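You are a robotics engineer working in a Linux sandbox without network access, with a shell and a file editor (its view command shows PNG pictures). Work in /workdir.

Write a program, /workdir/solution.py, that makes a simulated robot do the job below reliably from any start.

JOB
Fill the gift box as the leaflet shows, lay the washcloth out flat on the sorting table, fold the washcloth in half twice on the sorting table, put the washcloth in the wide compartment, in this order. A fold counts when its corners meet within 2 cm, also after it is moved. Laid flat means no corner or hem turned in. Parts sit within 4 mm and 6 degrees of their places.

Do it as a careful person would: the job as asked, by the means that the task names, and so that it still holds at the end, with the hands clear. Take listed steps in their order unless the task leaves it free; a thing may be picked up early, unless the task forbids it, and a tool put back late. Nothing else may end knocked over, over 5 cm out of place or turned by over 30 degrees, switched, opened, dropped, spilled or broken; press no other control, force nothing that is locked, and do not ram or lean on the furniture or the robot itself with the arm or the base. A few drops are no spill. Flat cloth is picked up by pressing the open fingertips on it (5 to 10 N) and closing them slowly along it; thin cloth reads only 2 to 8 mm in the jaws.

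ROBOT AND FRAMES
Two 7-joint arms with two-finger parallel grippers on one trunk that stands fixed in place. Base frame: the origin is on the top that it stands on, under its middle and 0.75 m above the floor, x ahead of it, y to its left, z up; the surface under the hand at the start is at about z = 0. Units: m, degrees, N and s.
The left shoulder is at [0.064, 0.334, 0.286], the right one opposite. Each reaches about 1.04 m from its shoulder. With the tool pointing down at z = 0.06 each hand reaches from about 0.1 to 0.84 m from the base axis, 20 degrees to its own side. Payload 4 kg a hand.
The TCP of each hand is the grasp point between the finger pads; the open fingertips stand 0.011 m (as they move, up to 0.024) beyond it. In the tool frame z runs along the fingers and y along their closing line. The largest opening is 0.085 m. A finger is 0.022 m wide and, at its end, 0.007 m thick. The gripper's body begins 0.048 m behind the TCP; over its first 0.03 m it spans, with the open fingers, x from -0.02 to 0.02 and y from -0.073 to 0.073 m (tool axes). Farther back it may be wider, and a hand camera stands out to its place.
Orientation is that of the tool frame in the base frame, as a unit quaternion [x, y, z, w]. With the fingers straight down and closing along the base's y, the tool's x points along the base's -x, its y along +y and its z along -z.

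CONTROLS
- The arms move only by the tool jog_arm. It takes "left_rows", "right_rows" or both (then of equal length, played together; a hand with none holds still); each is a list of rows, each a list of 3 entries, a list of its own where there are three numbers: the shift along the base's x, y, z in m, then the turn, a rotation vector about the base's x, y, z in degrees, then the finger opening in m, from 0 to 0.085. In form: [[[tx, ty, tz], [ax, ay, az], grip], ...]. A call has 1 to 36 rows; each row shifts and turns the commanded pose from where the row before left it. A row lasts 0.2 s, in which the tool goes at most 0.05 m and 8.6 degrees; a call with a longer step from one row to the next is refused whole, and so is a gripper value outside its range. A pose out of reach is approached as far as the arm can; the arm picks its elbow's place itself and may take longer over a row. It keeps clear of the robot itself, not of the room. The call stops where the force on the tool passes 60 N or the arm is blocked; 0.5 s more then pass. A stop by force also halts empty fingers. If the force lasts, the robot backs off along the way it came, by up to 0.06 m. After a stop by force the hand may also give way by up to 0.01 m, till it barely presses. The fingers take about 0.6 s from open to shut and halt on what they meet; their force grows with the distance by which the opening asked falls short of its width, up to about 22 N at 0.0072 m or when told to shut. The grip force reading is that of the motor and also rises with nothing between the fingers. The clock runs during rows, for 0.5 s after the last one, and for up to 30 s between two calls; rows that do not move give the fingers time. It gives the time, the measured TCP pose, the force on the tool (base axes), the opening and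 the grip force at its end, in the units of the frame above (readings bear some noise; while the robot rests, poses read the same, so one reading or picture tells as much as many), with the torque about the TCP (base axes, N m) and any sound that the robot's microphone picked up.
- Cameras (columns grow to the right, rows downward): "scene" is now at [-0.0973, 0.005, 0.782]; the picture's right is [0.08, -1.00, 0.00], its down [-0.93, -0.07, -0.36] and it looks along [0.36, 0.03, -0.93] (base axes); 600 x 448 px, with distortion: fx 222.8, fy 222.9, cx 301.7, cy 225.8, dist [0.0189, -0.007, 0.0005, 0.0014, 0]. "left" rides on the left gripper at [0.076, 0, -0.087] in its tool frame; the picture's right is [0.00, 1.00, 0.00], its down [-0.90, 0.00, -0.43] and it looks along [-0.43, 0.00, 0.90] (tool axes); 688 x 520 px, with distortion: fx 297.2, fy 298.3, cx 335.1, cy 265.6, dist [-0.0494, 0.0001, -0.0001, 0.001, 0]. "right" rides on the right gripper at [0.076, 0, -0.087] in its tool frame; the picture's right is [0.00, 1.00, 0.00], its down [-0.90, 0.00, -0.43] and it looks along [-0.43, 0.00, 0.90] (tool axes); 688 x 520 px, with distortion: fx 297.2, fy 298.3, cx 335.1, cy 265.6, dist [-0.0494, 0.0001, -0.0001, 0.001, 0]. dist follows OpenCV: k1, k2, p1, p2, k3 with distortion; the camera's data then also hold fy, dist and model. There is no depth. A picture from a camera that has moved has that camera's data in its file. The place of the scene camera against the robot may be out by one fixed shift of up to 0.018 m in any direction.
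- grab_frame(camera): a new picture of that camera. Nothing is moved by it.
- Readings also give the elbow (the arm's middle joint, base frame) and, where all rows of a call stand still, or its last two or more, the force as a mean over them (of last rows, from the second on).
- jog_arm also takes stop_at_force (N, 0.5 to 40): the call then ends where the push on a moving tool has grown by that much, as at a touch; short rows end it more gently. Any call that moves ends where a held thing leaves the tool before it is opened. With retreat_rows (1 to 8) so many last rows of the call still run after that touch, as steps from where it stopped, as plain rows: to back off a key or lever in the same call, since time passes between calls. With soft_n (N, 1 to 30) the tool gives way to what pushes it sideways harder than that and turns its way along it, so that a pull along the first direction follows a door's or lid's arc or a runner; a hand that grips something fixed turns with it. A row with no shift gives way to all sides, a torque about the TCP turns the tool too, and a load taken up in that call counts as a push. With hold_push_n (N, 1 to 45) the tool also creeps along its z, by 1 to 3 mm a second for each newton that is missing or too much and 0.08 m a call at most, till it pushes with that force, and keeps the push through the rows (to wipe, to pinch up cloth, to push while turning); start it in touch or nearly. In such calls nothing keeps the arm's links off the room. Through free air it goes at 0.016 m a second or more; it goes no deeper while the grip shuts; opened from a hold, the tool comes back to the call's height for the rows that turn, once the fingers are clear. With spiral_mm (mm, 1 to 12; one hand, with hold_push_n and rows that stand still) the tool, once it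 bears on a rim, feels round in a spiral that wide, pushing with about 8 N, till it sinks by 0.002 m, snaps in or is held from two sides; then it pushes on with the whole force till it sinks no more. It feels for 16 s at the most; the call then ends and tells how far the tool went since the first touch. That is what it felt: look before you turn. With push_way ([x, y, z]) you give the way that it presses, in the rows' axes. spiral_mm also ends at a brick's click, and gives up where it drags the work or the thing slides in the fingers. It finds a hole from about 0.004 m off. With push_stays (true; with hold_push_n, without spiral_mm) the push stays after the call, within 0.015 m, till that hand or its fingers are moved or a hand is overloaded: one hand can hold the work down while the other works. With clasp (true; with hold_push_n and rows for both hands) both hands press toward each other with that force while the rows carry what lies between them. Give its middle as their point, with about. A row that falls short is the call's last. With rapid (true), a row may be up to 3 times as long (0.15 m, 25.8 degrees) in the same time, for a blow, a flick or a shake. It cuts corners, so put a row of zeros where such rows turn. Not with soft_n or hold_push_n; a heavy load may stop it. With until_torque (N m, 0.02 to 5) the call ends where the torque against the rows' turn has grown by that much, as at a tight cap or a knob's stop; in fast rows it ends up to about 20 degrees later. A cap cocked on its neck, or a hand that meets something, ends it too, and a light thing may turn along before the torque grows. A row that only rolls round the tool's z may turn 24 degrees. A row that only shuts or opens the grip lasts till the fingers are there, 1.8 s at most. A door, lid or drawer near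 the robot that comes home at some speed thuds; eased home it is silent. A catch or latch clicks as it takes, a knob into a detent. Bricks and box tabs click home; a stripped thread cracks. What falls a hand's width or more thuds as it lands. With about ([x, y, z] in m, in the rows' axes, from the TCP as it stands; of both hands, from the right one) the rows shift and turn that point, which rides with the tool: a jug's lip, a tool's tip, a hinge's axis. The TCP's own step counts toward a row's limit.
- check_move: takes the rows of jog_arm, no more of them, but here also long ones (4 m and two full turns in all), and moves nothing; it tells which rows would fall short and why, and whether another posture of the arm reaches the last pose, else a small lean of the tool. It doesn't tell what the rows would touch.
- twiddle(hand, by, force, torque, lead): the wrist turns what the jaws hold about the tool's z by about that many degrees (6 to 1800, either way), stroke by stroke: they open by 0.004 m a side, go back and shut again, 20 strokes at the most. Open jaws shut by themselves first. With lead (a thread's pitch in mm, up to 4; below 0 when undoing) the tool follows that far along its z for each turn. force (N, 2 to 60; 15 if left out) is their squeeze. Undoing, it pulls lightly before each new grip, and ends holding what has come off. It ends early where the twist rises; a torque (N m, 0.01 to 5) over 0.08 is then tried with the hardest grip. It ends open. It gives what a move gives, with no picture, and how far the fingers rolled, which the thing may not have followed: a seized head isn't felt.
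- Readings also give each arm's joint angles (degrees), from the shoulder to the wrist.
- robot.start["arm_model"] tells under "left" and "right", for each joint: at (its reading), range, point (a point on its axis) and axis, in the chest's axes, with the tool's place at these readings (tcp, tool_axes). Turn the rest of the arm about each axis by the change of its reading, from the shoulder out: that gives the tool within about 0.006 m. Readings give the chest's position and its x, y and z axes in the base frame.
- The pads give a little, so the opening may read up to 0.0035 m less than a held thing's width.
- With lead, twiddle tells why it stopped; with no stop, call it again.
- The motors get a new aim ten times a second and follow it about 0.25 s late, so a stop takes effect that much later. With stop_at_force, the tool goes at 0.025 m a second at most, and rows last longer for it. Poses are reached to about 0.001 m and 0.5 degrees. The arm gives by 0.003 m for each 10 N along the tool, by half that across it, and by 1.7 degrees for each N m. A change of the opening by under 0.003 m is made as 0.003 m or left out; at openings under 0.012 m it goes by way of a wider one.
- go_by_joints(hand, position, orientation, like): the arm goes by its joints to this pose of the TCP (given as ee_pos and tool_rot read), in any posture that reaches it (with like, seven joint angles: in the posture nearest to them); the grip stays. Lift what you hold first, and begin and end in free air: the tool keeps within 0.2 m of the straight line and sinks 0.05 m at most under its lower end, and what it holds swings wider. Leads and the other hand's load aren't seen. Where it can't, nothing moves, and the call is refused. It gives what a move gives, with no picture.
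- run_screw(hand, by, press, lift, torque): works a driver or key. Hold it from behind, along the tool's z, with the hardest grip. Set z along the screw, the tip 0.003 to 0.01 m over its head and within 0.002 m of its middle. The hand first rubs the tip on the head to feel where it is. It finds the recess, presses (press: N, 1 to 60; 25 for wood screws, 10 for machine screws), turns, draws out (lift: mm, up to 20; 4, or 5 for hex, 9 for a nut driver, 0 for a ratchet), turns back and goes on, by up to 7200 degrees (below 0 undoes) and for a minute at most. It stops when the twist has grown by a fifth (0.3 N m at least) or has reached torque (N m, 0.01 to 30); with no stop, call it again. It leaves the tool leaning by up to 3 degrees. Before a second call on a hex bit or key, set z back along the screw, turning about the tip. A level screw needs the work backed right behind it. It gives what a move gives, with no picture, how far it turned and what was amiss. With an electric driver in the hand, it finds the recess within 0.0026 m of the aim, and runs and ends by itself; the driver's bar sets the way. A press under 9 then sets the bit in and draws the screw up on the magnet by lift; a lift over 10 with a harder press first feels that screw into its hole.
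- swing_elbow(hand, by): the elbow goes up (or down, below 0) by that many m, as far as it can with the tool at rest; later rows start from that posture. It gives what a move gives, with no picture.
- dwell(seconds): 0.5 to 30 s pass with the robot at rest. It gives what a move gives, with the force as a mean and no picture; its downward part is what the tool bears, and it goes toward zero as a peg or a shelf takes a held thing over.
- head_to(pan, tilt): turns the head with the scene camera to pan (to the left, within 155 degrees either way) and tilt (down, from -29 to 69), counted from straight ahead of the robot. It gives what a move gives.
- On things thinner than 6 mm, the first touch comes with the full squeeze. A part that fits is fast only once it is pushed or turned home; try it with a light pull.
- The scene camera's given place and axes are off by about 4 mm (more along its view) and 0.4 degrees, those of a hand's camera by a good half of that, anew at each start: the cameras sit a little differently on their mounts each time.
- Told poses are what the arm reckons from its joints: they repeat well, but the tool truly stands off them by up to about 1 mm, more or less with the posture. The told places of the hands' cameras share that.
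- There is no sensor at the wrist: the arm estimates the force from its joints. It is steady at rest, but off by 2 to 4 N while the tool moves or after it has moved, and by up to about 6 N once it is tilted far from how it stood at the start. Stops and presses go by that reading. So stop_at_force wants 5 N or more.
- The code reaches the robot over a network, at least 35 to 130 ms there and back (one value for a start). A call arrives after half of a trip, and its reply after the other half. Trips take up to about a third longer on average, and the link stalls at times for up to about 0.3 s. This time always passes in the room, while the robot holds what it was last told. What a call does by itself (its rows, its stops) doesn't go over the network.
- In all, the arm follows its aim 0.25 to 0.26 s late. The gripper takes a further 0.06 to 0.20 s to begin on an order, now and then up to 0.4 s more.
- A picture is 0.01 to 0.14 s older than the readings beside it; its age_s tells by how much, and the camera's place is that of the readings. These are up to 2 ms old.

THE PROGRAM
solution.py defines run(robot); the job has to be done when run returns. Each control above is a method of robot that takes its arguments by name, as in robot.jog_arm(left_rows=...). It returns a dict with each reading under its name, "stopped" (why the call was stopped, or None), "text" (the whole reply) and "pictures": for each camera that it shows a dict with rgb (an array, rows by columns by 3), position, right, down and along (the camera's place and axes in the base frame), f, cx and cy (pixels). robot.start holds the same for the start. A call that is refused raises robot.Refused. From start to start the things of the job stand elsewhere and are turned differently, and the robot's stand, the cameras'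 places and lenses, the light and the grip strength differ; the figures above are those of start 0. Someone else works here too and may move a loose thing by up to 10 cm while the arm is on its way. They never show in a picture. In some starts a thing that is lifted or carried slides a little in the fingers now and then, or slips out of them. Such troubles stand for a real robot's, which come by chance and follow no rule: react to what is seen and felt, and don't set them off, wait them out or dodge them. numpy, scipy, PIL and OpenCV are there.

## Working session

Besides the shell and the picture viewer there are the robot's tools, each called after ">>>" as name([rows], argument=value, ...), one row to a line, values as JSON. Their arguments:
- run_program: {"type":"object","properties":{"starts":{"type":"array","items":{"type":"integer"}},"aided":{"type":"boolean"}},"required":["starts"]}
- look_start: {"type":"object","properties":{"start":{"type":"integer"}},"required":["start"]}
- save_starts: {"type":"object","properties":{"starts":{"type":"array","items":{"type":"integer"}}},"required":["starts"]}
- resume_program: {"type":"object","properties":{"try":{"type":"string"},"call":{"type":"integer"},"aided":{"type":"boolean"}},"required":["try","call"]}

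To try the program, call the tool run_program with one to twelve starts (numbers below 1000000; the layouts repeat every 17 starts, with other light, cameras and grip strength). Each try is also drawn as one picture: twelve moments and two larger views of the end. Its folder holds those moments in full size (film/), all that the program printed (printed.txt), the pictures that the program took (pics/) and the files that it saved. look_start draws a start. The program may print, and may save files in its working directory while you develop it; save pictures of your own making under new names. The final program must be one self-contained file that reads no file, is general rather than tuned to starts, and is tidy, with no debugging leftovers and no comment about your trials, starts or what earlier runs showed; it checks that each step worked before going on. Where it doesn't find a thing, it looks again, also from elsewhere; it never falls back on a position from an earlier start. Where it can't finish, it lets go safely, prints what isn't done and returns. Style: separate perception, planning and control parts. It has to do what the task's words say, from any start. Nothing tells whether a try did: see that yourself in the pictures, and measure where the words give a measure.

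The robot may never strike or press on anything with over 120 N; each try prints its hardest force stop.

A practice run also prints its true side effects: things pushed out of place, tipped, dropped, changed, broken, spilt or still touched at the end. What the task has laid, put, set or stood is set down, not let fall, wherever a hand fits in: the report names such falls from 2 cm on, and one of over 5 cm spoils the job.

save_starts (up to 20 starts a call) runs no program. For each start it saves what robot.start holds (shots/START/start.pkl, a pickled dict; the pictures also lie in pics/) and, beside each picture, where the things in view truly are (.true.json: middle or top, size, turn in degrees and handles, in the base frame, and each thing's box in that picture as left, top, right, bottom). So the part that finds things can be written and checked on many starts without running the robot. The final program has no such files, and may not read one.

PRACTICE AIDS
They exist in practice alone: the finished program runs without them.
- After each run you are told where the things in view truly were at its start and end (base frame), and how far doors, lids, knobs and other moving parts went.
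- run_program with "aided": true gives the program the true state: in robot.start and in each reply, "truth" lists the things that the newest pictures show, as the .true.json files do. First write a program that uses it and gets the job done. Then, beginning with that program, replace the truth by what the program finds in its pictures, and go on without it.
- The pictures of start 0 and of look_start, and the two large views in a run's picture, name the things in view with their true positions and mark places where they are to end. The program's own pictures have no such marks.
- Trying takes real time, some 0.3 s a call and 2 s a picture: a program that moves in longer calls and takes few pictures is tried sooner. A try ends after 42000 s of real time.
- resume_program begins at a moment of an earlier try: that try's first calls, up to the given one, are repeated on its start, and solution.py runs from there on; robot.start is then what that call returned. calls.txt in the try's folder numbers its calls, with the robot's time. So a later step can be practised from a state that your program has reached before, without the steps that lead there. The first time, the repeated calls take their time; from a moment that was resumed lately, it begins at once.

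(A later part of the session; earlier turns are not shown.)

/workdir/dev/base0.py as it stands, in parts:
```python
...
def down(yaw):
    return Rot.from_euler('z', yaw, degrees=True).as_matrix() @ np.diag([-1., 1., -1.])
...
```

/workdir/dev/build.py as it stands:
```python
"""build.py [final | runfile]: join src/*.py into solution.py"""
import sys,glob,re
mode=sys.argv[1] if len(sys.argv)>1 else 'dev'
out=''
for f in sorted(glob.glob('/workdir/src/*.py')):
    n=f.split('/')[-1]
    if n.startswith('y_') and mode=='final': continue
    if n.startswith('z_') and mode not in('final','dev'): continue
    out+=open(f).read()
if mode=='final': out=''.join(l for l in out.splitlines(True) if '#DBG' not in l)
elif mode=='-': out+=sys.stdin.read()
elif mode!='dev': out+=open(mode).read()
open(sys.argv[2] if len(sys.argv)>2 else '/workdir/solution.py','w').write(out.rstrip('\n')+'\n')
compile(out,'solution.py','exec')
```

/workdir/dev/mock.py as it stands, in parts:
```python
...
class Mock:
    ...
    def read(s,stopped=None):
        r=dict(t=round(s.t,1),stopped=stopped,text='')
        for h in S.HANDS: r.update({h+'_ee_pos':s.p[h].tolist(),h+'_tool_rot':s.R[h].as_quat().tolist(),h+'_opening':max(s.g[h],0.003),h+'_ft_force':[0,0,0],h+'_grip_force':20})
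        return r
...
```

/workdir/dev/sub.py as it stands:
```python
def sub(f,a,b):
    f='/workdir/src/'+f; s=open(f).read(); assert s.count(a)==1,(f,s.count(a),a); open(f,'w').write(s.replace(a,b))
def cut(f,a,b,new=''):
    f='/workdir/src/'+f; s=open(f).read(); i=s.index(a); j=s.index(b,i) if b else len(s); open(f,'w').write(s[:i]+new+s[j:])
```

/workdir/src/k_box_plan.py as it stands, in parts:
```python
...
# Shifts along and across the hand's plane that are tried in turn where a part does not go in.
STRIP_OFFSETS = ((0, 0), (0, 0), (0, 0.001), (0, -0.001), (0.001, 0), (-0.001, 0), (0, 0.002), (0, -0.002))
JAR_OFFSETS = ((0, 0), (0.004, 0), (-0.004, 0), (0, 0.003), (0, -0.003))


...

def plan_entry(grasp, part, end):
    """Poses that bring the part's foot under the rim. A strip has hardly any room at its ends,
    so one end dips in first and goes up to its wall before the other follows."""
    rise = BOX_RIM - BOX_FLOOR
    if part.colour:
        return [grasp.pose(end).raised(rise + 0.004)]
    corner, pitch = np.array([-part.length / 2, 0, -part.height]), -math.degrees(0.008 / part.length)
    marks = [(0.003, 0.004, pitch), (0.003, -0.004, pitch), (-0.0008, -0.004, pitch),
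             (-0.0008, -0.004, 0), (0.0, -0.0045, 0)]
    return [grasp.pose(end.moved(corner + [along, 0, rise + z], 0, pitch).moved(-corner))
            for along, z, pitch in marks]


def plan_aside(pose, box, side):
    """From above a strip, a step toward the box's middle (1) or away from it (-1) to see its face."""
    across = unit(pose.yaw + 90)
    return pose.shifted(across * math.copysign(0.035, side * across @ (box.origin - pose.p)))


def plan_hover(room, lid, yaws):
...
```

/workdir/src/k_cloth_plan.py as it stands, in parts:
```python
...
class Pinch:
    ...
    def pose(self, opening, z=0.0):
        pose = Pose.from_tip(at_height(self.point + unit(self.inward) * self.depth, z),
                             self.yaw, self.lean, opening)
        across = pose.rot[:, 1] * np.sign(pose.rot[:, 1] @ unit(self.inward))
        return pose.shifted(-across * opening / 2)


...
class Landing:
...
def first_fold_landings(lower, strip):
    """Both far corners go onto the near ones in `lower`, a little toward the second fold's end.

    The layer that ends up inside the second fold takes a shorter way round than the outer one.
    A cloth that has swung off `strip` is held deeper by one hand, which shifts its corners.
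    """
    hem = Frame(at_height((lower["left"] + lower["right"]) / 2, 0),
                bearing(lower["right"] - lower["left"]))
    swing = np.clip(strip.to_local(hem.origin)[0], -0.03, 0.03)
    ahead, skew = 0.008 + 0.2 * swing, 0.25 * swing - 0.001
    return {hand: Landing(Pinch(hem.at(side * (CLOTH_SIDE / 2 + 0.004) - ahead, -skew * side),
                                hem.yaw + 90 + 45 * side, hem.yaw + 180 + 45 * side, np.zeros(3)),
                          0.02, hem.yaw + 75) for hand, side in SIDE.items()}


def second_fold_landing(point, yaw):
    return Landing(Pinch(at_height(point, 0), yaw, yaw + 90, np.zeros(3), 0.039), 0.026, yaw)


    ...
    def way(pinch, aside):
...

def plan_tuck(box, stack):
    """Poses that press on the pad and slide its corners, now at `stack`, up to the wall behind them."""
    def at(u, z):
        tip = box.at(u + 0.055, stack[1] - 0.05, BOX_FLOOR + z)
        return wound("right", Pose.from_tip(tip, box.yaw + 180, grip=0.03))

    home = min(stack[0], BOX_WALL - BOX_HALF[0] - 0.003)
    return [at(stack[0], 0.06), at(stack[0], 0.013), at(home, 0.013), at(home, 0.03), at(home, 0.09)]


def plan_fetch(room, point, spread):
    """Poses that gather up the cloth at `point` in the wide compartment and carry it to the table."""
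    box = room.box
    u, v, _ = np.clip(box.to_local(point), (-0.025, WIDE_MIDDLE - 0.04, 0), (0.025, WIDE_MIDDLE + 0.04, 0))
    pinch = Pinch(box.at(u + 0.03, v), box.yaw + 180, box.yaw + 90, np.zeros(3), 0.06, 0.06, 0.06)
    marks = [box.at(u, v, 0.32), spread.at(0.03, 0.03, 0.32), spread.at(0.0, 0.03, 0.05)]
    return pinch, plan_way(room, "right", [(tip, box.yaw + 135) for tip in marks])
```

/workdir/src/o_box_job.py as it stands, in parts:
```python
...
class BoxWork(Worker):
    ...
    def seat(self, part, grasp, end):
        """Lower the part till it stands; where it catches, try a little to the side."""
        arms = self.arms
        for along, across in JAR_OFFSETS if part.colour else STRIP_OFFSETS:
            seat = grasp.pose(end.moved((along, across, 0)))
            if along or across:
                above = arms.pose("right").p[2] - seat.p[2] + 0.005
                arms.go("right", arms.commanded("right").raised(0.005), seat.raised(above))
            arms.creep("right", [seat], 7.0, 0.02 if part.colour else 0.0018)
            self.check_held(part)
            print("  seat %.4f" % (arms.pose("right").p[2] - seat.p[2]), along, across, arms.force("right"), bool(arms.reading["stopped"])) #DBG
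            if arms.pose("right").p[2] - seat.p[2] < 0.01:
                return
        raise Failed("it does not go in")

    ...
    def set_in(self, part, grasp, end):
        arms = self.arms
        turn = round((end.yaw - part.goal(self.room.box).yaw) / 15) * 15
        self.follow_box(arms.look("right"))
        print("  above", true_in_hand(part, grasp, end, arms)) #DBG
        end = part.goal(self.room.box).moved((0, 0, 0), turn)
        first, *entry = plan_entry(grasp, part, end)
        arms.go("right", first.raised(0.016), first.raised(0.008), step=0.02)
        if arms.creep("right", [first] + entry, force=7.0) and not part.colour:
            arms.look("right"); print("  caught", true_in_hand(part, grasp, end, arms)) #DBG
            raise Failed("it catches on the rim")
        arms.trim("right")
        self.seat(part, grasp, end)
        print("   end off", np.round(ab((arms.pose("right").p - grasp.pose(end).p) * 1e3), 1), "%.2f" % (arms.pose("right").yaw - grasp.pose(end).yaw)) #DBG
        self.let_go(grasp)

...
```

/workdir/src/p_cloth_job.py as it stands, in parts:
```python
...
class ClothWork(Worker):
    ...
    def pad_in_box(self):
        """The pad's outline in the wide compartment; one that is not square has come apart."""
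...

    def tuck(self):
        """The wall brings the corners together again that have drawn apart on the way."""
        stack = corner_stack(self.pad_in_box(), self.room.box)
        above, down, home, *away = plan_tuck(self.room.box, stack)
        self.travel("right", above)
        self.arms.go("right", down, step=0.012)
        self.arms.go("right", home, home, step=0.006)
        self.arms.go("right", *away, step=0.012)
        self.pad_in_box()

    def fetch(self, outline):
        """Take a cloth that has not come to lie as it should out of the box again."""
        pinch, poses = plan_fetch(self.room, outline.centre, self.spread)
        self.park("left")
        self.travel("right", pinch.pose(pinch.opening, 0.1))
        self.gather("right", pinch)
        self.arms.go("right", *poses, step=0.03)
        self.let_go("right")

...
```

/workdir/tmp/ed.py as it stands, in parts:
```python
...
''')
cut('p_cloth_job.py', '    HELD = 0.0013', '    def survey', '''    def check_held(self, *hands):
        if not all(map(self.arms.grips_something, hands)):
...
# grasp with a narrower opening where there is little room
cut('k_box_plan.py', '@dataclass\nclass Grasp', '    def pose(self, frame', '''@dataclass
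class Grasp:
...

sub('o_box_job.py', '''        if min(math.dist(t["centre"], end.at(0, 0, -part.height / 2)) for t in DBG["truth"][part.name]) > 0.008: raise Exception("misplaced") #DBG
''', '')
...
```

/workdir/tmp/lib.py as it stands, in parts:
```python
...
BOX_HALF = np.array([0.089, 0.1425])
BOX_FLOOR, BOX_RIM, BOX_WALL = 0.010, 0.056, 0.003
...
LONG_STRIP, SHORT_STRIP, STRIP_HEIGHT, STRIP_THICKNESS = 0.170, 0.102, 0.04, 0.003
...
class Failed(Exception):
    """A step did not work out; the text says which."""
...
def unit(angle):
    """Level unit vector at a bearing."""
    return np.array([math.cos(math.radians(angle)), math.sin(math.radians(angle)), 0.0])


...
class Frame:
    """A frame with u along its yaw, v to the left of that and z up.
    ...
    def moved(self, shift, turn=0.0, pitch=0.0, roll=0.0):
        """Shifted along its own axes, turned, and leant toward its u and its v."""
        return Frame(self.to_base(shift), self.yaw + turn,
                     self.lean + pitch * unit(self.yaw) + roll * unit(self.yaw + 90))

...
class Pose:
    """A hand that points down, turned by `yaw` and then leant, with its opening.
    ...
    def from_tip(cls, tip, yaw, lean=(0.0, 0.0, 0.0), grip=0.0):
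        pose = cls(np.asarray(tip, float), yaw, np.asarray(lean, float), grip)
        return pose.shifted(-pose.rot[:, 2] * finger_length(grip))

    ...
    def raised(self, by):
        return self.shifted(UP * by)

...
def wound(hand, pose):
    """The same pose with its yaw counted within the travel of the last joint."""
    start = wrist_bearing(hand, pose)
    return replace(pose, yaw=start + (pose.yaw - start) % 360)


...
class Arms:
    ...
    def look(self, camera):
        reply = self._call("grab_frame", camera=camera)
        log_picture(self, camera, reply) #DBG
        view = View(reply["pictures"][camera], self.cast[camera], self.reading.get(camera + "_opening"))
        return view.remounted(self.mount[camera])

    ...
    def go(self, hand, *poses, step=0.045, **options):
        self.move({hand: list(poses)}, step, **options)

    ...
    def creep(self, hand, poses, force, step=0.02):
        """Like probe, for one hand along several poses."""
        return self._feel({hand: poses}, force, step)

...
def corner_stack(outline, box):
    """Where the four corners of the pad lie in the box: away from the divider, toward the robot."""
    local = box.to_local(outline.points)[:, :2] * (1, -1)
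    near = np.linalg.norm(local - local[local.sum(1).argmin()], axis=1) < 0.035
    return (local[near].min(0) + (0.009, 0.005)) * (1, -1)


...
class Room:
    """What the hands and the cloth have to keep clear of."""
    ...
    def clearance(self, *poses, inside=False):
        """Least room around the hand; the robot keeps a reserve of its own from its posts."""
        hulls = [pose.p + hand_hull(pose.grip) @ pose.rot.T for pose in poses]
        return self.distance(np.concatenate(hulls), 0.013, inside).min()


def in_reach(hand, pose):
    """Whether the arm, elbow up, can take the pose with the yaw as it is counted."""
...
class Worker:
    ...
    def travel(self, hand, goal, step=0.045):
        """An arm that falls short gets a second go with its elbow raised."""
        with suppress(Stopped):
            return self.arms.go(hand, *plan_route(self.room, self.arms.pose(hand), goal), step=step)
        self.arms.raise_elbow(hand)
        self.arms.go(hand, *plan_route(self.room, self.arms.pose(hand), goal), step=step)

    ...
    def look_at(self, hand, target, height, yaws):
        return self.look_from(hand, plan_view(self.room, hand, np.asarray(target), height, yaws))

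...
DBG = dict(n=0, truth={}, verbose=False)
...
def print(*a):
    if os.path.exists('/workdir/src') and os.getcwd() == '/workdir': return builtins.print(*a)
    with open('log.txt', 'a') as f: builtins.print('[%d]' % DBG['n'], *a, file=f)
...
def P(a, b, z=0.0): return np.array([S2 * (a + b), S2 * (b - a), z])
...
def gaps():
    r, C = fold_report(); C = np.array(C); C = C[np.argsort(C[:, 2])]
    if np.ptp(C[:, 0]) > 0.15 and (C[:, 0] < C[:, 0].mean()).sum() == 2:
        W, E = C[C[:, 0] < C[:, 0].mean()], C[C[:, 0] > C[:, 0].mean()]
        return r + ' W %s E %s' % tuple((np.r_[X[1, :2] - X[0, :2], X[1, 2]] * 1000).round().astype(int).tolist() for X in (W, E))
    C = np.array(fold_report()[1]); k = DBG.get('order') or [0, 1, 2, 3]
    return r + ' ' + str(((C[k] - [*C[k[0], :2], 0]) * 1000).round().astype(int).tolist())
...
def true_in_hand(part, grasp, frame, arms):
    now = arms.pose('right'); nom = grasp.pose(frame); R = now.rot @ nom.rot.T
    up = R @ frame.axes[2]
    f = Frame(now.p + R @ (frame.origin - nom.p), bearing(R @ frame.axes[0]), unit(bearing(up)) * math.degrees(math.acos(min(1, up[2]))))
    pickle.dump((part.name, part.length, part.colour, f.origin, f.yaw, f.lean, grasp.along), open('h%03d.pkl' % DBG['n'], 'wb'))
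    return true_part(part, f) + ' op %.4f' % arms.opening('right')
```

```bash
cd /workdir && python3 - <<'E'
exec(open('dev/sub.py').read())
sub('k_cloth_plan.py','ahead, skew = 0.008 + 0.2 * swing','ahead, skew = 0.012 + 0.2 * swing')
sub('k_cloth_plan.py','np.zeros(3), 0.039), 0.026, yaw)','np.zeros(3), 0.037), 0.026, yaw)')
cut('k_cloth_plan.py','def plan_tuck(','def plan_fetch(','''def plan_tuck(box, stack):
    """Poses that press on the pad and slide its corners, now at `stack`, into the box's corner,
    and poses that then pat them down."""
    def at(corner, inset, z, grip):
        tip = box.at(corner[0] + inset[0], corner[1] - inset[1], BOX_FLOOR + z)
        return wound("right", Pose.from_tip(tip, box.yaw + 180, grip=grip))

    home = (BOX_HALF - BOX_WALL + 0.001) * (-1, 1)
    slide = [(stack, 0.06), (stack, 0.013), (home, 0.013), (home, 0.045)]
    return ([at(corner, (0.047, 0.05), z, 0.03) for corner, z in slide],
            [at(home, (0.028, 0.026), z, 0.0) for z in (0.055, 0.011, 0.03, 0.09)])


''')
cut('p_cloth_job.py','    def tuck(self):','    def fetch(','''    def tuck(self):
        """The walls bring the corners together again that have drawn apart on the way."""
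        stack = corner_stack(self.pad_in_box(), self.room.box)
        (above, down, home, off), pat = plan_tuck(self.room.box, stack)
        self.travel("right", above)
        self.arms.go("right", down, step=0.012)
        self.arms.go("right", home, home, step=0.006)
        self.arms.go("right", off, step=0.012)
        self.arms.look("right"); print("  TUCKED", gaps()) #DBG
        self.arms.go("right", pat[0], *pat, step=0.012)
        for turn in (180, 90, 270): self.look_at("right", self.room.box.at(-0.078, 0.131, 0.03), 0.17, [self.room.box.yaw + turn, self.room.box.yaw + 180]) #DBG
        self.pad_in_box()

''')
cut('k_box_plan.py','def plan_entry(','def plan_aside(','''def plan_entry(grasp, part, end):
    """Poses that bring the part's foot under the rim, and poses that go on from there.

    A strip has hardly any room at its ends, so one end dips in first and is laid against its
    wall before the other follows.
    """
    rise = BOX_RIM - BOX_FLOOR
    if part.colour:
        return [grasp.pose(end).raised(rise + 0.004)], []
    corner, pitch = np.array([-part.length / 2, 0, -part.height]), -math.degrees(0.008 / part.length)
    wall = -0.0024 if part.length == LONG_STRIP else -0.0008
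    marks = [(0.003, 0.004, pitch), (0.003, -0.004, pitch), (wall, -0.004, pitch),
             (wall, -0.004, 0), (0.0, -0.0045, 0)]
    poses = [grasp.pose(end.moved(corner + [along, 0, rise + z], 0, pitch).moved(-corner))
             for along, z, pitch in marks]
    return poses[:2], poses[2:]


''')
sub('o_box_job.py','''        first, *entry = plan_entry(grasp, part, end)
        arms.go("right", first.raised(0.016), first.raised(0.008), step=0.02)
        if arms.creep("right", [first] + entry, force=7.0) and not part.colour:
            arms.look("right"); print("  caught", true_in_hand(part, grasp, end, arms)) #DBG
            raise Failed("it catches on the rim")
''','''        dip, level = plan_entry(grasp, part, end)
        arms.go("right", dip[0].raised(0.016), dip[0].raised(0.008), step=0.02)
        caught = arms.creep("right", dip, force=7.0)
        if level and (caught or arms.creep("right", level, force=14.0)):
            arms.look("right"); print("  caught", caught, true_in_hand(part, grasp, end, arms)) #DBG
            raise Failed("it catches on the rim")
''')
sub('o_box_job.py','''        for along, across in JAR_OFFSETS if part.colour else STRIP_OFFSETS:''','''        for along, across in SEAT_OFFSETS[part.length]:''')
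sub('k_box_plan.py','''STRIP_OFFSETS = ((0, 0), (0, 0), (0, 0.001), (0, -0.001), (0.001, 0), (-0.001, 0), (0, 0.002), (0, -0.002))
JAR_OFFSETS = ((0, 0), (0.004, 0), (-0.004, 0), (0, 0.003), (0, -0.003))
''','''SEAT_OFFSETS = {
    LONG_STRIP: ((0, 0), (0, 0)),
    SHORT_STRIP: ((0, 0), (0, 0), (0, 0.001), (0, -0.001), (0.001, 0), (-0.001, 0), (0, 0.002), (0, -0.002)),
    0.0: ((0, 0), (0.004, 0), (-0.004, 0), (0, 0.003), (0, -0.003))}
''')
E
grep -n "plan_tuck\|plan_entry" tmp/lay17.py | head; python3 dev/build.py dev && python3 - <<'E'
exec(open('/workdir/dev/data.py').read())
room=Room(); room.box=Frame(P(0.528,-0.065),-45)
for b in (P(0.528,-0.065),P(0.528,-0.115),P(0.478,-0.115)):
    room.box=Frame(b,-45); s,p=plan_tuck(room.box,np.array([-0.06,0.125]))
    print([in_reach("right",q) for q in s+p],[round(room.clearance(q,inside=True),4) for q in s+p])
E
```

```text
[True, True, True, True, True, True, True, True] [np.float64(0.0443), np.float64(0.013), np.float64(0.0092), np.float64(0.0261), np.float64(0.0179), np.float64(0.0047), np.float64(0.0151), np.float64(0.0467)]
[True, True, True, True, True, True, True, True] [np.float64(0.0443), np.float64(0.013), np.float64(0.0092), np.float64(0.0261), np.float64(0.0179), np.float64(0.0047), np.float64(0.0151), np.float64(0.0467)]
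[True, False, False, True, True, False, True, True] [np.float64(0.0443), np.float64(0.013), np.float64(0.0092), np.float64(0.0261), np.float64(0.0179), np.float64(0.0047), np.float64(0.0151), np.float64(0.0467)]
```

```bash
cd /workdir && python3 - <<'E'
exec(open('dev/sub.py').read())
sub('k_cloth_plan.py','''def plan_tuck(box, stack):''','''def plan_tuck(room, stack):''')
sub('k_cloth_plan.py','''        tip = box.at(corner[0] + inset[0], corner[1] - inset[1], BOX_FLOOR + z)
        return wound("right", Pose.from_tip(tip, box.yaw + 180, grip=grip))

    home = (BOX_HALF - BOX_WALL + 0.001) * (-1, 1)
''','''        tip = box.at(corner[0] + inset[0], corner[1] - inset[1], BOX_FLOOR + z)
        return wound("right", Pose.from_tip(tip, box.yaw + 180, lean, grip))

    box, home = room.box, (BOX_HALF - BOX_WALL + 0.001) * (-1, 1)
    for size in range(0, 13, 2):
        lean = unit(box.yaw + 180) * size
        if in_reach("right", at(home, (0.028, 0.05), 0.011, 0.03)):
            break
''')
sub('p_cloth_job.py','plan_tuck(self.room.box, stack)','plan_tuck(self.room, stack)')
E
python3 dev/build.py dev && python3 - <<'E'
exec(open('/workdir/dev/data.py').read())
room=Room()
for b in (P(0.528,-0.065),P(0.528,-0.115),P(0.478,-0.115)):
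    room.box=Frame(b,-45); s,p=plan_tuck(room,np.array([-0.06,0.125]))
    print([in_reach("right",q) for q in s+p],np.round([room.clearance(q,inside=True)*1e3 for q in s+p],1),s[0].lean)
E
python3 dev/build.py dev
```

```text
[True, True, True, True, True, True, True, True] [44.3 13.   9.2 26.1 17.9  4.7 15.1 46.7] [-0.  0.  0.]
[True, True, True, True, True, True, True, True] [44.3 13.   9.2 26.1 17.9  4.7 15.1 46.7] [-0.  0.  0.]
[True, True, True, True, True, True, True, True] [43.9 11.9  7.3 26.  18.6  2.7 15.  46.3] [-4.2  4.2  0. ]
```

>>> run_program(starts=[152,153,154,155,156,157,158,159,160,161,162,163], aided=true)

```text
start 152: the program ran to its end; ended at 585 s after 338 calls; force stops 0; side effects: none; picture: runs/113_start152/film.png
truly, at the start (base frame, m): long strip middle [0.566, -0.481, 0.028], turned -45.0 degrees; short strip middle [0.495, -0.551, 0.028], turned -45.0 degrees; short strip middle [0.531, -0.516, 0.028], turned -45.0 degrees; pink jar middle [0.453, -0.597, 0.04], turned -7.0 degrees; yellow jar middle [0.442, -0.737, 0.04], turned -15.0 degrees; green jar middle [0.4, -0.544, 0.04], turned -32.0 degrees; purple jar middle [0.333, -0.623, 0.04], turned -76.0 degrees; orange jar middle [0.54, -0.656, 0.04], turned 41.0 degrees; blue jar middle [0.386, -0.677, 0.04], turned 130.0 degrees; washcloth middle [0.128, -0.146, 0.021], its own corners [[0.155, -0.189, 0.003], [0.143, -0.074, 0.003], [0.061, -0.136, 0.031], [0.096, -0.255, 0.003]], 29% lying open; sorting table top [0.362, -0.189, 0.0], turned -45.0 degrees; wide compartment top [0.365, -0.381, 0.01], turned -45.0 degrees; gift leaflet middle [0.407, -0.04, 0.133], turned -58.0 degrees; gift box middle [0.328, -0.419, 0.031], turned -45.0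 degrees; gift board middle [0.407, -0.498, 0.01], turned -45.0 degrees
truly, at the end (base frame, m): long strip middle [0.266, -0.48, 0.03], turned -45.0 degrees; short strip middle [0.245, -0.459, 0.03], turned -136.0 degrees; short strip middle [0.286, -0.501, 0.03], turned -135.0 degrees; pink jar middle [0.246, -0.422, 0.043], turned -7.0 degrees; yellow jar middle [0.285, -0.461, 0.043], turned -15.0 degrees; green jar middle [0.326, -0.502, 0.043], turned -33.0 degrees; purple jar middle [0.208, -0.458, 0.043], turned -76.0 degrees; orange jar middle [0.245, -0.496, 0.043], turned 40.0 degrees; washcloth middle [0.362, -0.353, 0.023], its own corners [[0.374, -0.271, 0.019], [0.361, -0.271, 0.014], [0.36, -0.271, 0.029], [0.365, -0.267, 0.018]], 26% lying open; sorting table top [0.362, -0.189, 0.0], turned -45.0 degrees; wide compartment top [0.367, -0.382, 0.01], turned -45.0 degrees; gift box middle [0.329, -0.419, 0.031], turned -45.0 degrees; gift board middle [0.407, -0.499, 0.01], turned -45.0 degrees; gift leaflet middle [0.415, -0.035, 0.133], turned -58.0 degrees

start 153: the program ran to its end; ended at 661 s after 386 calls; force stops 0; side effects: none; picture: runs/113_start153/film.png
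truly, at the start (base frame, m): long strip middle [0.566, -0.481, 0.028], turned -45.0 degrees; short strip middle [0.495, -0.551, 0.028], turned -45.0 degrees; short strip middle [0.531, -0.516, 0.028], turned -45.0 degrees; pink jar middle [0.453, -0.597, 0.04], turned -7.0 degrees; yellow jar middle [0.417, -0.743, 0.037], turned 25.0 degrees; green jar middle [0.4, -0.544, 0.04], turned -32.0 degrees; purple jar middle [0.347, -0.598, 0.04], turned -107.0 degrees; orange jar middle [0.54, -0.68, 0.037], turned 95.0 degrees; blue jar middle [0.4, -0.651, 0.04], turned -82.0 degrees; washcloth middle [0.089, -0.157, 0.021], its own corners [[0.121, -0.195, 0.003], [0.082, -0.085, 0.005], [0.023, -0.172, 0.03], [0.092, -0.267, 0.003]], 28% lying open; sorting table top [0.362, -0.189, 0.0], turned -45.0 degrees; wide compartment top [0.365, -0.381, 0.01], turned -45.0 degrees; gift leaflet middle [0.389, -0.051, 0.133], turned -35.0 degrees; gift board middle [0.407, -0.498, 0.01], turned -45.0 degrees; teal t-shirt middle [0.607, -0.788, 0.037], its own corners (two of the hem, then the upper outer ends) [[0.662, -0.845, 0.002], [0.603, -0.801, 0.001], [0.638, -0.688, 0.001], [0.586, -0.885, 0.001]], the middle of its top edge [0.557, -0.72, 0.005], 19% lying open; gift box middle [0.328, -0.419, 0.031], turned -45.0 degrees
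truly, at the end (base frame, m): long strip middle [0.266, -0.481, 0.03], turned -45.0 degrees; short strip middle [0.246, -0.46, 0.03], turned -131.0 degrees; short strip middle [0.287, -0.502, 0.03], turned -135.0 degrees; pink jar middle [0.245, -0.421, 0.043], turned -11.0 degrees; yellow jar middle [0.286, -0.463, 0.043], turned -64.0 degrees; green jar middle [0.327, -0.503, 0.043], turned -34.0 degrees; purple jar middle [0.207, -0.458, 0.043], turned -110.0 degrees; washcloth middle [0.362, -0.355, 0.022], its own corners [[0.357, -0.273, 0.029], [0.366, -0.265, 0.026], [0.369, -0.267, 0.019], [0.368, -0.267, 0.013]], 26% lying open; sorting table top [0.362, -0.189, 0.0], turned -45.0 degrees; wide compartment top [0.367, -0.382, 0.01], turned -45.0 degrees; gift box middle [0.329, -0.42, 0.031], turned -45.0 degrees; gift board middle [0.407, -0.498, 0.01], turned -45.0 degrees; gift leaflet middle [0.41, -0.03, 0.133], turned -39.0 degrees
truly, parts that move: right drawer of the table slides from 0 (shut) to 310 (open) mm: 0 at the start, 0 to 0 on the way, 0 at the end

start 154: the program ran to its end; ended at 734 s after 411 calls; force stops 0; side effects: none; picture: runs/113_start154/film.png
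truly, at the start (base frame, m): long strip middle [0.566, -0.481, 0.028], turned -45.0 degrees; short strip middle [0.495, -0.552, 0.028], turned -45.0 degrees; short strip middle [0.53, -0.516, 0.028], turned -45.0 degrees; pink jar middle [0.453, -0.598, 0.04], turned -7.0 degrees; yellow jar middle [0.435, -0.718, 0.04], turned 44.0 degrees; green jar middle [0.4, -0.544, 0.04], turned -32.0 degrees; purple jar middle [0.346, -0.598, 0.04], turned -107.0 degrees; orange jar middle [0.539, -0.651, 0.04], turned -29.0 degrees; blue jar middle [0.4, -0.651, 0.04], turned -82.0 degrees; washcloth middle [0.146, -0.148, 0.02], its own corners [[0.178, -0.186, 0.003], [0.156, -0.073, 0.005], [0.041, -0.063, 0.007], [0.149, -0.263, 0.003]], 34% lying open; sorting table top [0.362, -0.189, 0.0], turned -45.0 degrees; wide compartment top [0.365, -0.381, 0.01], turned -45.0 degrees; gift leaflet middle [0.466, -0.081, 0.133], turned -48.0 degrees; gift board middle [0.407, -0.499, 0.01], turned -45.0 degrees; gift box middle [0.327, -0.419, 0.031], turned -45.0 degrees; teal t-shirt middle [0.606, -0.788, 0.037], its own corners (two of the hem, then the upper outer ends) [[0.662, -0.845, 0.002], [0.602, -0.801, 0.001], [0.638, -0.688, 0.001], [0.586, -0.885, 0.001]], the middle of its top edge [0.556, -0.72, 0.005], 19% lying open
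truly, at the end (base frame, m): long strip middle [0.266, -0.482, 0.03], turned -45.0 degrees; short strip middle [0.245, -0.462, 0.03], turned -135.0 degrees; short strip middle [0.286, -0.503, 0.03], turned -135.0 degrees; pink jar middle [0.243, -0.422, 0.043], turned -8.0 degrees; yellow jar middle [0.284, -0.462, 0.043], turned 44.0 degrees; green jar middle [0.326, -0.504, 0.043], turned -33.0 degrees; purple jar middle [0.206, -0.459, 0.043], turned -109.0 degrees; orange jar middle [0.248, -0.5, 0.043], turned -33.0 degrees; blue jar middle [0.287, -0.543, 0.043], turned -80.0 degrees; washcloth middle [0.362, -0.353, 0.024], its own corners [[0.367, -0.265, 0.03], [0.358, -0.272, 0.02], [0.354, -0.277, 0.017], [0.358, -0.272, 0.013]], 24% lying open; sorting table top [0.362, -0.189, 0.0], turned -45.0 degrees; wide compartment top [0.366, -0.382, 0.01], turned -45.0 degrees; gift box middle [0.328, -0.42, 0.031], turned -45.0 degrees; gift board middle [0.407, -0.499, 0.01], turned -45.0 degrees; gift leaflet middle [0.466, -0.081, 0.133], turned -48.0 degrees

start 155: the program ran to its end; ended at 2079 s after 1075 calls; force stops 0; side effects: none; picture: runs/113_start155/film.png
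truly, at the start (base frame, m): long strip middle [0.531, -0.516, 0.028], turned -45.0 degrees; short strip middle [0.46, -0.587, 0.028], turned -45.0 degrees; short strip middle [0.495, -0.551, 0.028], turned -45.0 degrees; pink jar middle [0.418, -0.633, 0.04], turned -7.0 degrees; yellow jar middle [0.42, -0.769, 0.04], turned -88.0 degrees; green jar middle [0.365, -0.58, 0.04], turned -32.0 degrees; purple jar middle [0.311, -0.633, 0.04], turned -107.0 degrees; orange jar middle [0.475, -0.717, 0.04], turned 19.0 degrees; blue jar middle [0.364, -0.686, 0.04], turned -82.0 degrees; washcloth middle [0.06, -0.143, 0.022], its own corners [[0.095, -0.177, 0.003], [0.057, -0.065, 0.007], [0.008, -0.168, 0.035], [0.061, -0.25, 0.003]], 28% lying open; sorting table top [0.327, -0.224, 0.0], turned -45.0 degrees; wide compartment top [0.33, -0.417, 0.01], turned -45.0 degrees; gift leaflet middle [0.392, -0.066, 0.133], turned -60.0 degrees; gift box middle [0.292, -0.455, 0.031], turned -45.0 degrees; gift board middle [0.371, -0.534, 0.01], turned -45.0 degrees
truly, at the end (base frame, m): pink jar middle [0.209, -0.457, 0.043], turned -7.0 degrees; yellow jar middle [0.251, -0.499, 0.043], turned -88.0 degrees; green jar middle [0.291, -0.539, 0.043], turned -44.0 degrees; washcloth middle [0.176, -0.231, 0.008], its own corners [[0.202, -0.177, 0.003], [0.263, -0.356, 0.022], [0.225, -0.251, 0.003], [0.025, -0.119, 0.003]], 68% lying open; sorting table top [0.327, -0.224, 0.0], turned -45.0 degrees; wide compartment top [0.332, -0.417, 0.01], turned -45.0 degrees; gift leaflet middle [0.418, -0.046, 0.133], turned -56.0 degrees; gift box middle [0.294, -0.455, 0.031], turned -45.0 degrees

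start 156: the program ran to its end; ended at 173 s after 94 calls; force stops 0; side effects: none; picture: runs/113_start156/film.png
truly, at the start (base frame, m): long strip middle [0.495, -0.481, 0.028], turned -45.0 degrees; short strip middle [0.424, -0.551, 0.028], turned -45.0 degrees; short strip middle [0.46, -0.516, 0.028], turned -45.0 degrees; pink jar middle [0.383, -0.597, 0.04], turned -7.0 degrees; yellow jar middle [0.367, -0.757, 0.038], turned -60.0 degrees; green jar middle [0.33, -0.544, 0.04], turned -32.0 degrees; purple jar middle [0.276, -0.598, 0.04], turned -107.0 degrees; orange jar middle [0.436, -0.65, 0.04], turned 18.0 degrees; blue jar middle [0.329, -0.651, 0.04], turned -82.0 degrees; washcloth middle [-0.035, -0.178, 0.021], its own corners [[0.001, -0.212, 0.003], [-0.044, -0.108, 0.005], [-0.097, -0.195, 0.03], [-0.029, -0.287, 0.003]], 28% lying open; sorting table top [0.292, -0.189, 0.0], turned -45.0 degrees; wide compartment top [0.295, -0.381, 0.01], turned -45.0 degrees; gift leaflet middle [0.433, -0.083, 0.133], turned -54.0 degrees; teal t-shirt middle [0.536, -0.788, 0.037], its own corners (two of the hem, then the upper outer ends) [[0.592, -0.845, 0.002], [0.532, -0.801, 0.001], [0.567, -0.688, 0.001], [0.515, -0.885, 0.001]], the middle of its top edge [0.486, -0.72, 0.005], 19% lying open; gift board middle [0.336, -0.498, 0.01], turned -45.0 degrees; gift box middle [0.257, -0.419, 0.031], turned -45.0 degrees
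truly, at the end (base frame, m): long strip middle [0.329, -0.488, 0.061], turned 36.0 degrees; short strip middle [0.429, -0.554, 0.028], turned -45.0 degrees; short strip middle [0.464, -0.52, 0.028], turned -45.0 degrees; pink jar middle [0.392, -0.628, 0.04], turned -37.0 degrees; yellow jar middle [0.367, -0.757, 0.038], turned -60.0 degrees; green jar middle [0.455, -0.613, 0.028], turned -98.0 degrees; purple jar middle [0.283, -0.604, 0.04], turned -116.0 degrees; orange jar middle [0.435, -0.656, 0.04], turned 15.0 degrees; blue jar middle [0.329, -0.651, 0.04], turned -82.0 degrees; washcloth middle [-0.035, -0.178, 0.021], its own corners [[0.001, -0.212, 0.003], [-0.044, -0.108, 0.005], [-0.097, -0.195, 0.03], [-0.029, -0.287, 0.003]], 28% lying open; sorting table top [0.292, -0.189, 0.0], turned -45.0 degrees; wide compartment top [0.258, -0.418, 0.025], turned 45.0 degrees; gift leaflet middle [0.449, -0.056, 0.133], turned -47.0 degrees; gift box middle [0.293, -0.453, 0.054], turned 45.0 degrees

start 157: the program ran to its end; ended at 749 s after 412 calls; force stops 0; side effects: none; picture: runs/113_start157/film.png
truly, at the start (base frame, m): long strip middle [0.495, -0.481, 0.028], turned -45.0 degrees; short strip middle [0.424, -0.551, 0.028], turned -45.0 degrees; short strip middle [0.46, -0.516, 0.028], turned -45.0 degrees; pink jar middle [0.383, -0.597, 0.04], turned -7.0 degrees; yellow jar middle [0.382, -0.704, 0.04], turned -57.0 degrees; green jar middle [0.33, -0.544, 0.04], turned -32.0 degrees; purple jar middle [0.255, -0.609, 0.04], turned -39.0 degrees; orange jar middle [0.436, -0.65, 0.04], turned 18.0 degrees; blue jar middle [0.329, -0.651, 0.04], turned -82.0 degrees; washcloth middle [0.009, -0.158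, 0.021], its own corners [[0.045, -0.189, 0.003], [-0.006, -0.085, 0.007], [-0.056, -0.184, 0.033], [0.035, -0.26, 0.003]], 28% lying open; sorting table top [0.292, -0.189, 0.0], turned -45.0 degrees; wide compartment top [0.295, -0.381, 0.01], turned -45.0 degrees; gift leaflet middle [0.394, -0.052, 0.133], turned -59.0 degrees; teal t-shirt middle [0.536, -0.788, 0.037], its own corners (two of the hem, then the upper outer ends) [[0.592, -0.845, 0.002], [0.532, -0.801, 0.001], [0.567, -0.688, 0.001], [0.515, -0.885, 0.001]], the middle of its top edge [0.486, -0.72, 0.005], 19% lying open; gift board middle [0.336, -0.498, 0.01], turned -45.0 degrees
truly, at the end (base frame, m): long strip middle [0.195, -0.482, 0.03], turned -45.0 degrees; short strip middle [0.175, -0.461, 0.03], turned 45.0 degrees; short strip middle [0.216, -0.502, 0.03], turned -136.0 degrees; pink jar middle [0.173, -0.422, 0.043], turned -7.0 degrees; yellow jar middle [0.214, -0.462, 0.043], turned -58.0 degrees; green jar middle [0.255, -0.504, 0.043], turned -48.0 degrees; washcloth middle [0.29, -0.353, 0.023], its own corners [[0.295, -0.266, 0.013], [0.285, -0.275, 0.031], [0.296, -0.265, 0.027], [0.295, -0.267, 0.021]], 25% lying open; sorting table top [0.292, -0.189, 0.0], turned -45.0 degrees; wide compartment top [0.295, -0.382, 0.01], turned -45.0 degrees; gift box middle [0.257, -0.42, 0.031], turned -45.0 degrees; gift board middle [0.336, -0.498, 0.01], turned -45.0 degrees; gift leaflet middle [0.422, -0.029, 0.133], turned -60.0 degrees

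start 158: the program ran to its end; ended at 1144 s after 624 calls; force stops 0; side effects: none; picture: runs/113_start158/film.png
truly, at the start (base frame, m): long strip middle [0.566, -0.481, 0.028], turned -45.0 degrees; short strip middle [0.495, -0.551, 0.028], turned -45.0 degrees; short strip middle [0.531, -0.516, 0.028], turned -45.0 degrees; pink jar middle [0.453, -0.597, 0.04], turned -7.0 degrees; yellow jar middle [0.438, -0.725, 0.04], turned 116.0 degrees; green jar middle [0.4, -0.544, 0.04], turned -32.0 degrees; purple jar middle [0.347, -0.598, 0.04], turned -107.0 degrees; orange jar middle [0.507, -0.65, 0.04], turned 18.0 degrees; blue jar middle [0.4, -0.651, 0.04], turned -82.0 degrees; washcloth middle [0.15, -0.116, 0.02], its own corners [[0.182, -0.159, 0.003], [0.171, -0.043, 0.003], [0.082, -0.111, 0.027], [0.125, -0.224, 0.003]], 32% lying open; sorting table top [0.362, -0.189, 0.0], turned -45.0 degrees; wide compartment top [0.365, -0.381, 0.01], turned -45.0 degrees; gift leaflet middle [0.398, -0.02, 0.133], turned -28.0 degrees; gift board middle [0.407, -0.498, 0.01], turned -45.0 degrees; gift box middle [0.328, -0.419, 0.031], turned -45.0 degrees; teal t-shirt middle [0.607, -0.788, 0.037], its own corners (two of the hem, then the upper outer ends) [[0.662, -0.845, 0.002], [0.603, -0.801, 0.001], [0.638, -0.688, 0.001], [0.586, -0.885, 0.001]], the middle of its top edge [0.557, -0.72, 0.005], 19% lying open
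truly, at the end (base frame, m): long strip middle [0.266, -0.481, 0.03], turned -45.0 degrees; short strip middle [0.246, -0.461, 0.03], turned -135.0 degrees; short strip middle [0.287, -0.502, 0.03], turned -134.0 degrees; pink jar middle [0.245, -0.421, 0.043], turned -9.0 degrees; yellow jar middle [0.284, -0.461, 0.043], turned 116.0 degrees; green jar middle [0.325, -0.503, 0.043], turned -54.0 degrees; purple jar middle [0.207, -0.459, 0.043], turned -108.0 degrees; orange jar middle [0.248, -0.5, 0.043], turned 16.0 degrees; blue jar middle [0.288, -0.543, 0.043], turned -81.0 degrees; washcloth middle [0.362, -0.353, 0.024], its own corners [[0.368, -0.266, 0.026], [0.357, -0.274, 0.043], [0.363, -0.269, 0.013], [0.365, -0.271, 0.019]], 25% lying open; sorting table top [0.362, -0.189, 0.0], turned -45.0 degrees; wide compartment top [0.366, -0.382, 0.01], turned -45.0 degrees; gift box middle [0.328, -0.419, 0.031], turned -45.0 degrees; gift board middle [0.407, -0.498, 0.01], turned -45.0 degrees; gift leaflet middle [0.411, -0.004, 0.133], turned -31.0 degrees

start 159: the program ran to its end; ended at 606 s after 343 calls; force stops 0; side effects: none; picture: runs/113_start159/film.png
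truly, at the start (base frame, m): long strip middle [0.566, -0.481, 0.028], turned -45.0 degrees; short strip middle [0.495, -0.551, 0.028], turned -45.0 degrees; short strip middle [0.531, -0.516, 0.028], turned -45.0 degrees; pink jar middle [0.453, -0.597, 0.04], turned -7.0 degrees; yellow jar middle [0.468, -0.716, 0.04], turned 130.0 degrees; green jar middle [0.4, -0.544, 0.04], turned -32.0 degrees; purple jar middle [0.347, -0.598, 0.04], turned -107.0 degrees; orange jar middle [0.507, -0.65, 0.04], turned 18.0 degrees; blue jar middle [0.4, -0.651, 0.04], turned -82.0 degrees; washcloth middle [0.132, -0.18, 0.022], its own corners [[0.159, -0.218, 0.003], [0.134, -0.101, 0.007], [0.063, -0.196, 0.032], [0.135, -0.285, 0.003]], 27% lying open; sorting table top [0.362, -0.189, 0.0], turned -45.0 degrees; wide compartment top [0.365, -0.381, 0.01], turned -45.0 degrees; gift leaflet middle [0.423, -0.079, 0.133], turned -38.0 degrees; gift board middle [0.407, -0.498, 0.01], turned -45.0 degrees; gift box middle [0.328, -0.419, 0.031], turned -45.0 degrees
truly, at the end (base frame, m): long strip middle [0.267, -0.481, 0.03], turned -45.0 degrees; short strip middle [0.247, -0.46, 0.03], turned -135.0 degrees; short strip middle [0.288, -0.501, 0.03], turned -135.0 degrees; pink jar middle [0.245, -0.42, 0.043], turned -8.0 degrees; yellow jar middle [0.286, -0.462, 0.043], turned 129.0 degrees; green jar middle [0.328, -0.502, 0.043], turned -33.0 degrees; purple jar middle [0.208, -0.459, 0.043], turned -108.0 degrees; orange jar middle [0.248, -0.5, 0.043], turned 16.0 degrees; washcloth middle [0.367, -0.356, 0.023], its own corners [[0.367, -0.273, 0.013], [0.364, -0.279, 0.034], [0.365, -0.266, 0.023], [0.364, -0.267, 0.017]], 25% lying open; sorting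 table top [0.362, -0.189, 0.0], turned -45.0 degrees; wide compartment top [0.367, -0.381, 0.01], turned -45.0 degrees; gift box middle [0.329, -0.419, 0.031], turned -45.0 degrees; gift board middle [0.407, -0.498, 0.01], turned -45.0 degrees; gift leaflet middle [0.443, -0.061, 0.133], turned -42.0 degrees

start 160: the program ran to its end; ended at 789 s after 439 calls; force stops 0; side effects: none; picture: runs/113_start160/film.png
truly, at the start (base frame, m): long strip middle [0.566, -0.481, 0.028], turned -45.0 degrees; short strip middle [0.495, -0.551, 0.028], turned -45.0 degrees; short strip middle [0.531, -0.516, 0.028], turned -45.0 degrees; pink jar middle [0.453, -0.597, 0.04], turned -7.0 degrees; yellow jar middle [0.448, -0.744, 0.04], turned 92.0 degrees; green jar middle [0.4, -0.544, 0.04], turned -32.0 degrees; purple jar middle [0.347, -0.598, 0.04], turned -107.0 degrees; orange jar middle [0.52, -0.681, 0.04], turned 13.0 degrees; blue jar middle [0.4, -0.651, 0.04], turned -82.0 degrees; washcloth middle [0.102, -0.163, 0.021], its own corners [[0.138, -0.197, 0.003], [0.088, -0.089, 0.007], [0.032, -0.189, 0.031], [0.129, -0.264, 0.003]], 28% lying open; sorting table top [0.362, -0.189, 0.0], turned -45.0 degrees; wide compartment top [0.365, -0.381, 0.01], turned -45.0 degrees; gift leaflet middle [0.497, -0.071, 0.133], turned -33.0 degrees; gift box middle [0.328, -0.419, 0.031], turned -45.0 degrees; gift board middle [0.407, -0.498, 0.01], turned -45.0 degrees
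truly, at the end (base frame, m): long strip middle [0.266, -0.48, 0.03], turned -45.0 degrees; short strip middle [0.245, -0.459, 0.03], turned -132.0 degrees; short strip middle [0.287, -0.501, 0.03], turned -136.0 degrees; pink jar middle [0.245, -0.421, 0.043], turned -8.0 degrees; yellow jar middle [0.285, -0.463, 0.043], turned 1.0 degrees; green jar middle [0.326, -0.502, 0.043], turned -32.0 degrees; purple jar middle [0.207, -0.458, 0.043], turned -108.0 degrees; orange jar middle [0.247, -0.498, 0.043], turned 12.0 degrees; blue jar middle [0.288, -0.542, 0.043], turned -79.0 degrees; washcloth middle [0.358, -0.357, 0.023], its own corners [[0.361, -0.27, 0.028], [0.356, -0.275, 0.012], [0.371, -0.268, 0.013], [0.367, -0.264, 0.022]], 26% lying open; sorting table top [0.362, -0.189, 0.0], turned -45.0 degrees; wide compartment top [0.367, -0.382, 0.01], turned -45.0 degrees; gift box middle [0.329, -0.419, 0.031], turned -45.0 degrees; gift board middle [0.407, -0.498, 0.01], turned -45.0 degrees; gift leaflet middle [0.497, -0.071, 0.133], turned -33.0 degrees

start 161: the program ran to its end; ended at 640 s after 356 calls; force stops 0; side effects: none; picture: runs/113_start161/film.png
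truly, at the start (base frame, m): long strip middle [0.566, -0.481, 0.028], turned -45.0 degrees; short strip middle [0.495, -0.551, 0.028], turned -45.0 degrees; short strip middle [0.531, -0.516, 0.028], turned -45.0 degrees; pink jar middle [0.453, -0.597, 0.04], turned -7.0 degrees; yellow jar middle [0.453, -0.704, 0.04], turned -57.0 degrees; green jar middle [0.4, -0.544, 0.04], turned -32.0 degrees; purple jar middle [0.347, -0.598, 0.04], turned -107.0 degrees; orange jar middle [0.507, -0.65, 0.04], turned 18.0 degrees; blue jar middle [0.4, -0.651, 0.04], turned -82.0 degrees; washcloth middle [0.035, -0.143, 0.021], its own corners [[0.072, -0.173, 0.003], [0.021, -0.069, 0.006], [-0.032, -0.168, 0.031], [0.06, -0.244, 0.003]], 29% lying open; sorting table top [0.362, -0.189, 0.0], turned -45.0 degrees; wide compartment top [0.365, -0.381, 0.01], turned -45.0 degrees; gift leaflet middle [0.406, -0.056, 0.133], turned -34.0 degrees; gift board middle [0.407, -0.498, 0.01], turned -45.0 degrees; gift box middle [0.328, -0.419, 0.031], turned -45.0 degrees; teal t-shirt middle [0.607, -0.788, 0.037], its own corners (two of the hem, then the upper outer ends) [[0.662, -0.845, 0.002], [0.603, -0.801, 0.001], [0.638, -0.688, 0.001], [0.586, -0.885, 0.001]], the middle of its top edge [0.557, -0.72, 0.005], 19% lying open
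truly, at the end (base frame, m): long strip middle [0.267, -0.481, 0.03], turned -46.0 degrees; short strip middle [0.247, -0.46, 0.03], turned -136.0 degrees; short strip middle [0.287, -0.502, 0.03], turned -135.0 degrees; pink jar middle [0.245, -0.421, 0.043], turned -8.0 degrees; yellow jar middle [0.286, -0.462, 0.043], turned -58.0 degrees; green jar middle [0.326, -0.503, 0.043], turned -32.0 degrees; purple jar middle [0.208, -0.458, 0.043], turned -108.0 degrees; washcloth middle [0.363, -0.354, 0.023], its own corners [[0.361, -0.27, 0.03], [0.367, -0.264, 0.026], [0.377, -0.274, 0.019], [0.362, -0.269, 0.013]], 25% lying open; sorting table top [0.362, -0.189, 0.0], turned -45.0 degrees; wide compartment top [0.367, -0.382, 0.01], turned -45.0 degrees; gift box middle [0.329, -0.419, 0.031], turned -45.0 degrees; gift board middle [0.406, -0.499, 0.01], turned -45.0 degrees; gift leaflet middle [0.425, -0.037, 0.133], turned -38.0 degrees

start 162: the program ran to its end; ended at 593 s after 337 calls; force stops 0; side effects: none; picture: runs/113_start162/film.png
truly, at the start (base frame, m): long strip middle [0.566, -0.481, 0.028], turned -45.0 degrees; short strip middle [0.495, -0.551, 0.028], turned -45.0 degrees; short strip middle [0.531, -0.516, 0.028], turned -45.0 degrees; pink jar middle [0.453, -0.597, 0.04], turned -7.0 degrees; yellow jar middle [0.484, -0.734, 0.038], turned 150.0 degrees; green jar middle [0.4, -0.544, 0.04], turned -32.0 degrees; purple jar middle [0.347, -0.598, 0.04], turned -107.0 degrees; orange jar middle [0.507, -0.65, 0.04], turned 18.0 degrees; blue jar middle [0.4, -0.651, 0.04], turned -82.0 degrees; washcloth middle [0.15, -0.12, 0.019], its own corners [[0.178, -0.162, 0.003], [0.169, -0.047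, 0.003], [0.058, -0.013, 0.023], [0.115, -0.224, 0.003]], 36% lying open; sorting table top [0.362, -0.189, 0.0], turned -45.0 degrees; wide compartment top [0.365, -0.381, 0.01], turned -45.0 degrees; gift leaflet middle [0.383, -0.046, 0.133], turned -49.0 degrees; gift board middle [0.407, -0.498, 0.01], turned -45.0 degrees; gift box middle [0.328, -0.419, 0.031], turned -45.0 degrees
truly, at the end (base frame, m): long strip middle [0.265, -0.482, 0.03], turned -45.0 degrees; short strip middle [0.245, -0.461, 0.03], turned -135.0 degrees; short strip middle [0.286, -0.503, 0.03], turned -135.0 degrees; pink jar middle [0.244, -0.423, 0.043], turned -7.0 degrees; yellow jar middle [0.287, -0.462, 0.043], turned 148.0 degrees; green jar middle [0.324, -0.505, 0.043], turned -33.0 degrees; purple jar middle [0.206, -0.46, 0.043], turned -108.0 degrees; orange jar middle [0.246, -0.5, 0.043], turned 17.0 degrees; blue jar middle [0.287, -0.542, 0.043], turned -83.0 degrees; washcloth middle [0.363, -0.36, 0.022], its own corners [[0.363, -0.268, 0.022], [0.368, -0.278, 0.018], [0.367, -0.28, 0.013], [0.356, -0.275, 0.043]], 27% lying open; sorting table top [0.362, -0.189, 0.0], turned -45.0 degrees; wide compartment top [0.366, -0.383, 0.01], turned -45.0 degrees; gift box middle [0.328, -0.421, 0.031], turned -45.0 degrees; gift board middle [0.407, -0.498, 0.01], turned -45.0 degrees; gift leaflet middle [0.404, -0.027, 0.133], turned -49.0 degrees

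start 163: the program ran to its end; ended at 1160 s after 642 calls; force stops 0; side effects: none; picture: runs/113_start163/film.png
truly, at the start (base frame, m): long strip middle [0.566, -0.481, 0.028], turned -45.0 degrees; short strip middle [0.495, -0.551, 0.028], turned -45.0 degrees; short strip middle [0.531, -0.516, 0.028], turned -45.0 degrees; pink jar middle [0.453, -0.597, 0.04], turned -7.0 degrees; yellow jar middle [0.43, -0.751, 0.037], turned -131.0 degrees; green jar middle [0.401, -0.532, 0.04], turned 62.0 degrees; purple jar middle [0.347, -0.598, 0.04], turned -107.0 degrees; orange jar middle [0.525, -0.646, 0.04], turned -172.0 degrees; blue jar middle [0.4, -0.651, 0.04], turned -82.0 degrees; washcloth middle [0.131, -0.104, 0.022], its own corners [[0.163, -0.136, 0.003], [0.133, -0.027, 0.007], [0.06, -0.112, 0.032], [0.133, -0.212, 0.003]], 28% lying open; sorting table top [0.362, -0.189, 0.0], turned -45.0 degrees; wide compartment top [0.365, -0.381, 0.01], turned -45.0 degrees; gift leaflet middle [0.436, -0.08, 0.133], turned -58.0 degrees; gift board middle [0.407, -0.498, 0.01], turned -45.0 degrees; gift box middle [0.328, -0.419, 0.031], turned -45.0 degrees; teal t-shirt middle [0.607, -0.788, 0.037], its own corners (two of the hem, then the upper outer ends) [[0.662, -0.845, 0.002], [0.603, -0.801, 0.001], [0.638, -0.688, 0.001], [0.586, -0.885, 0.001]], the middle of its top edge [0.557, -0.72, 0.005], 19% lying open
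truly, at the end (base frame, m): long strip middle [0.265, -0.482, 0.03], turned -45.0 degrees; short strip middle [0.245, -0.46, 0.03], turned -132.0 degrees; short strip middle [0.286, -0.502, 0.03], turned -135.0 degrees; pink jar middle [0.244, -0.422, 0.043], turned -7.0 degrees; yellow jar middle [0.285, -0.463, 0.043], turned 140.0 degrees; green jar middle [0.325, -0.503, 0.043], turned 62.0 degrees; purple jar middle [0.206, -0.46, 0.043], turned -108.0 degrees; orange jar middle [0.247, -0.501, 0.043], turned -172.0 degrees; blue jar middle [0.287, -0.543, 0.043], turned -82.0 degrees; washcloth middle [0.361, -0.357, 0.023], its own corners [[0.363, -0.272, 0.036], [0.361, -0.275, 0.012], [0.367, -0.274, 0.015], [0.362, -0.269, 0.013]], 26% lying open; sorting table top [0.362, -0.189, 0.0], turned -45.0 degrees; wide compartment top [0.366, -0.383, 0.01], turned -45.0 degrees; gift box middle [0.328, -0.42, 0.031], turned -45.0 degrees; gift board middle [0.407, -0.498, 0.01], turned -45.0 degrees; gift leaflet middle [0.436, -0.08, 0.133], turned -58.0 degrees
truly, parts that move: right drawer of the table slides from 0 (shut) to 310 (open) mm: 0 at the start, 0 to 0 on the way, 0 at the end
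```

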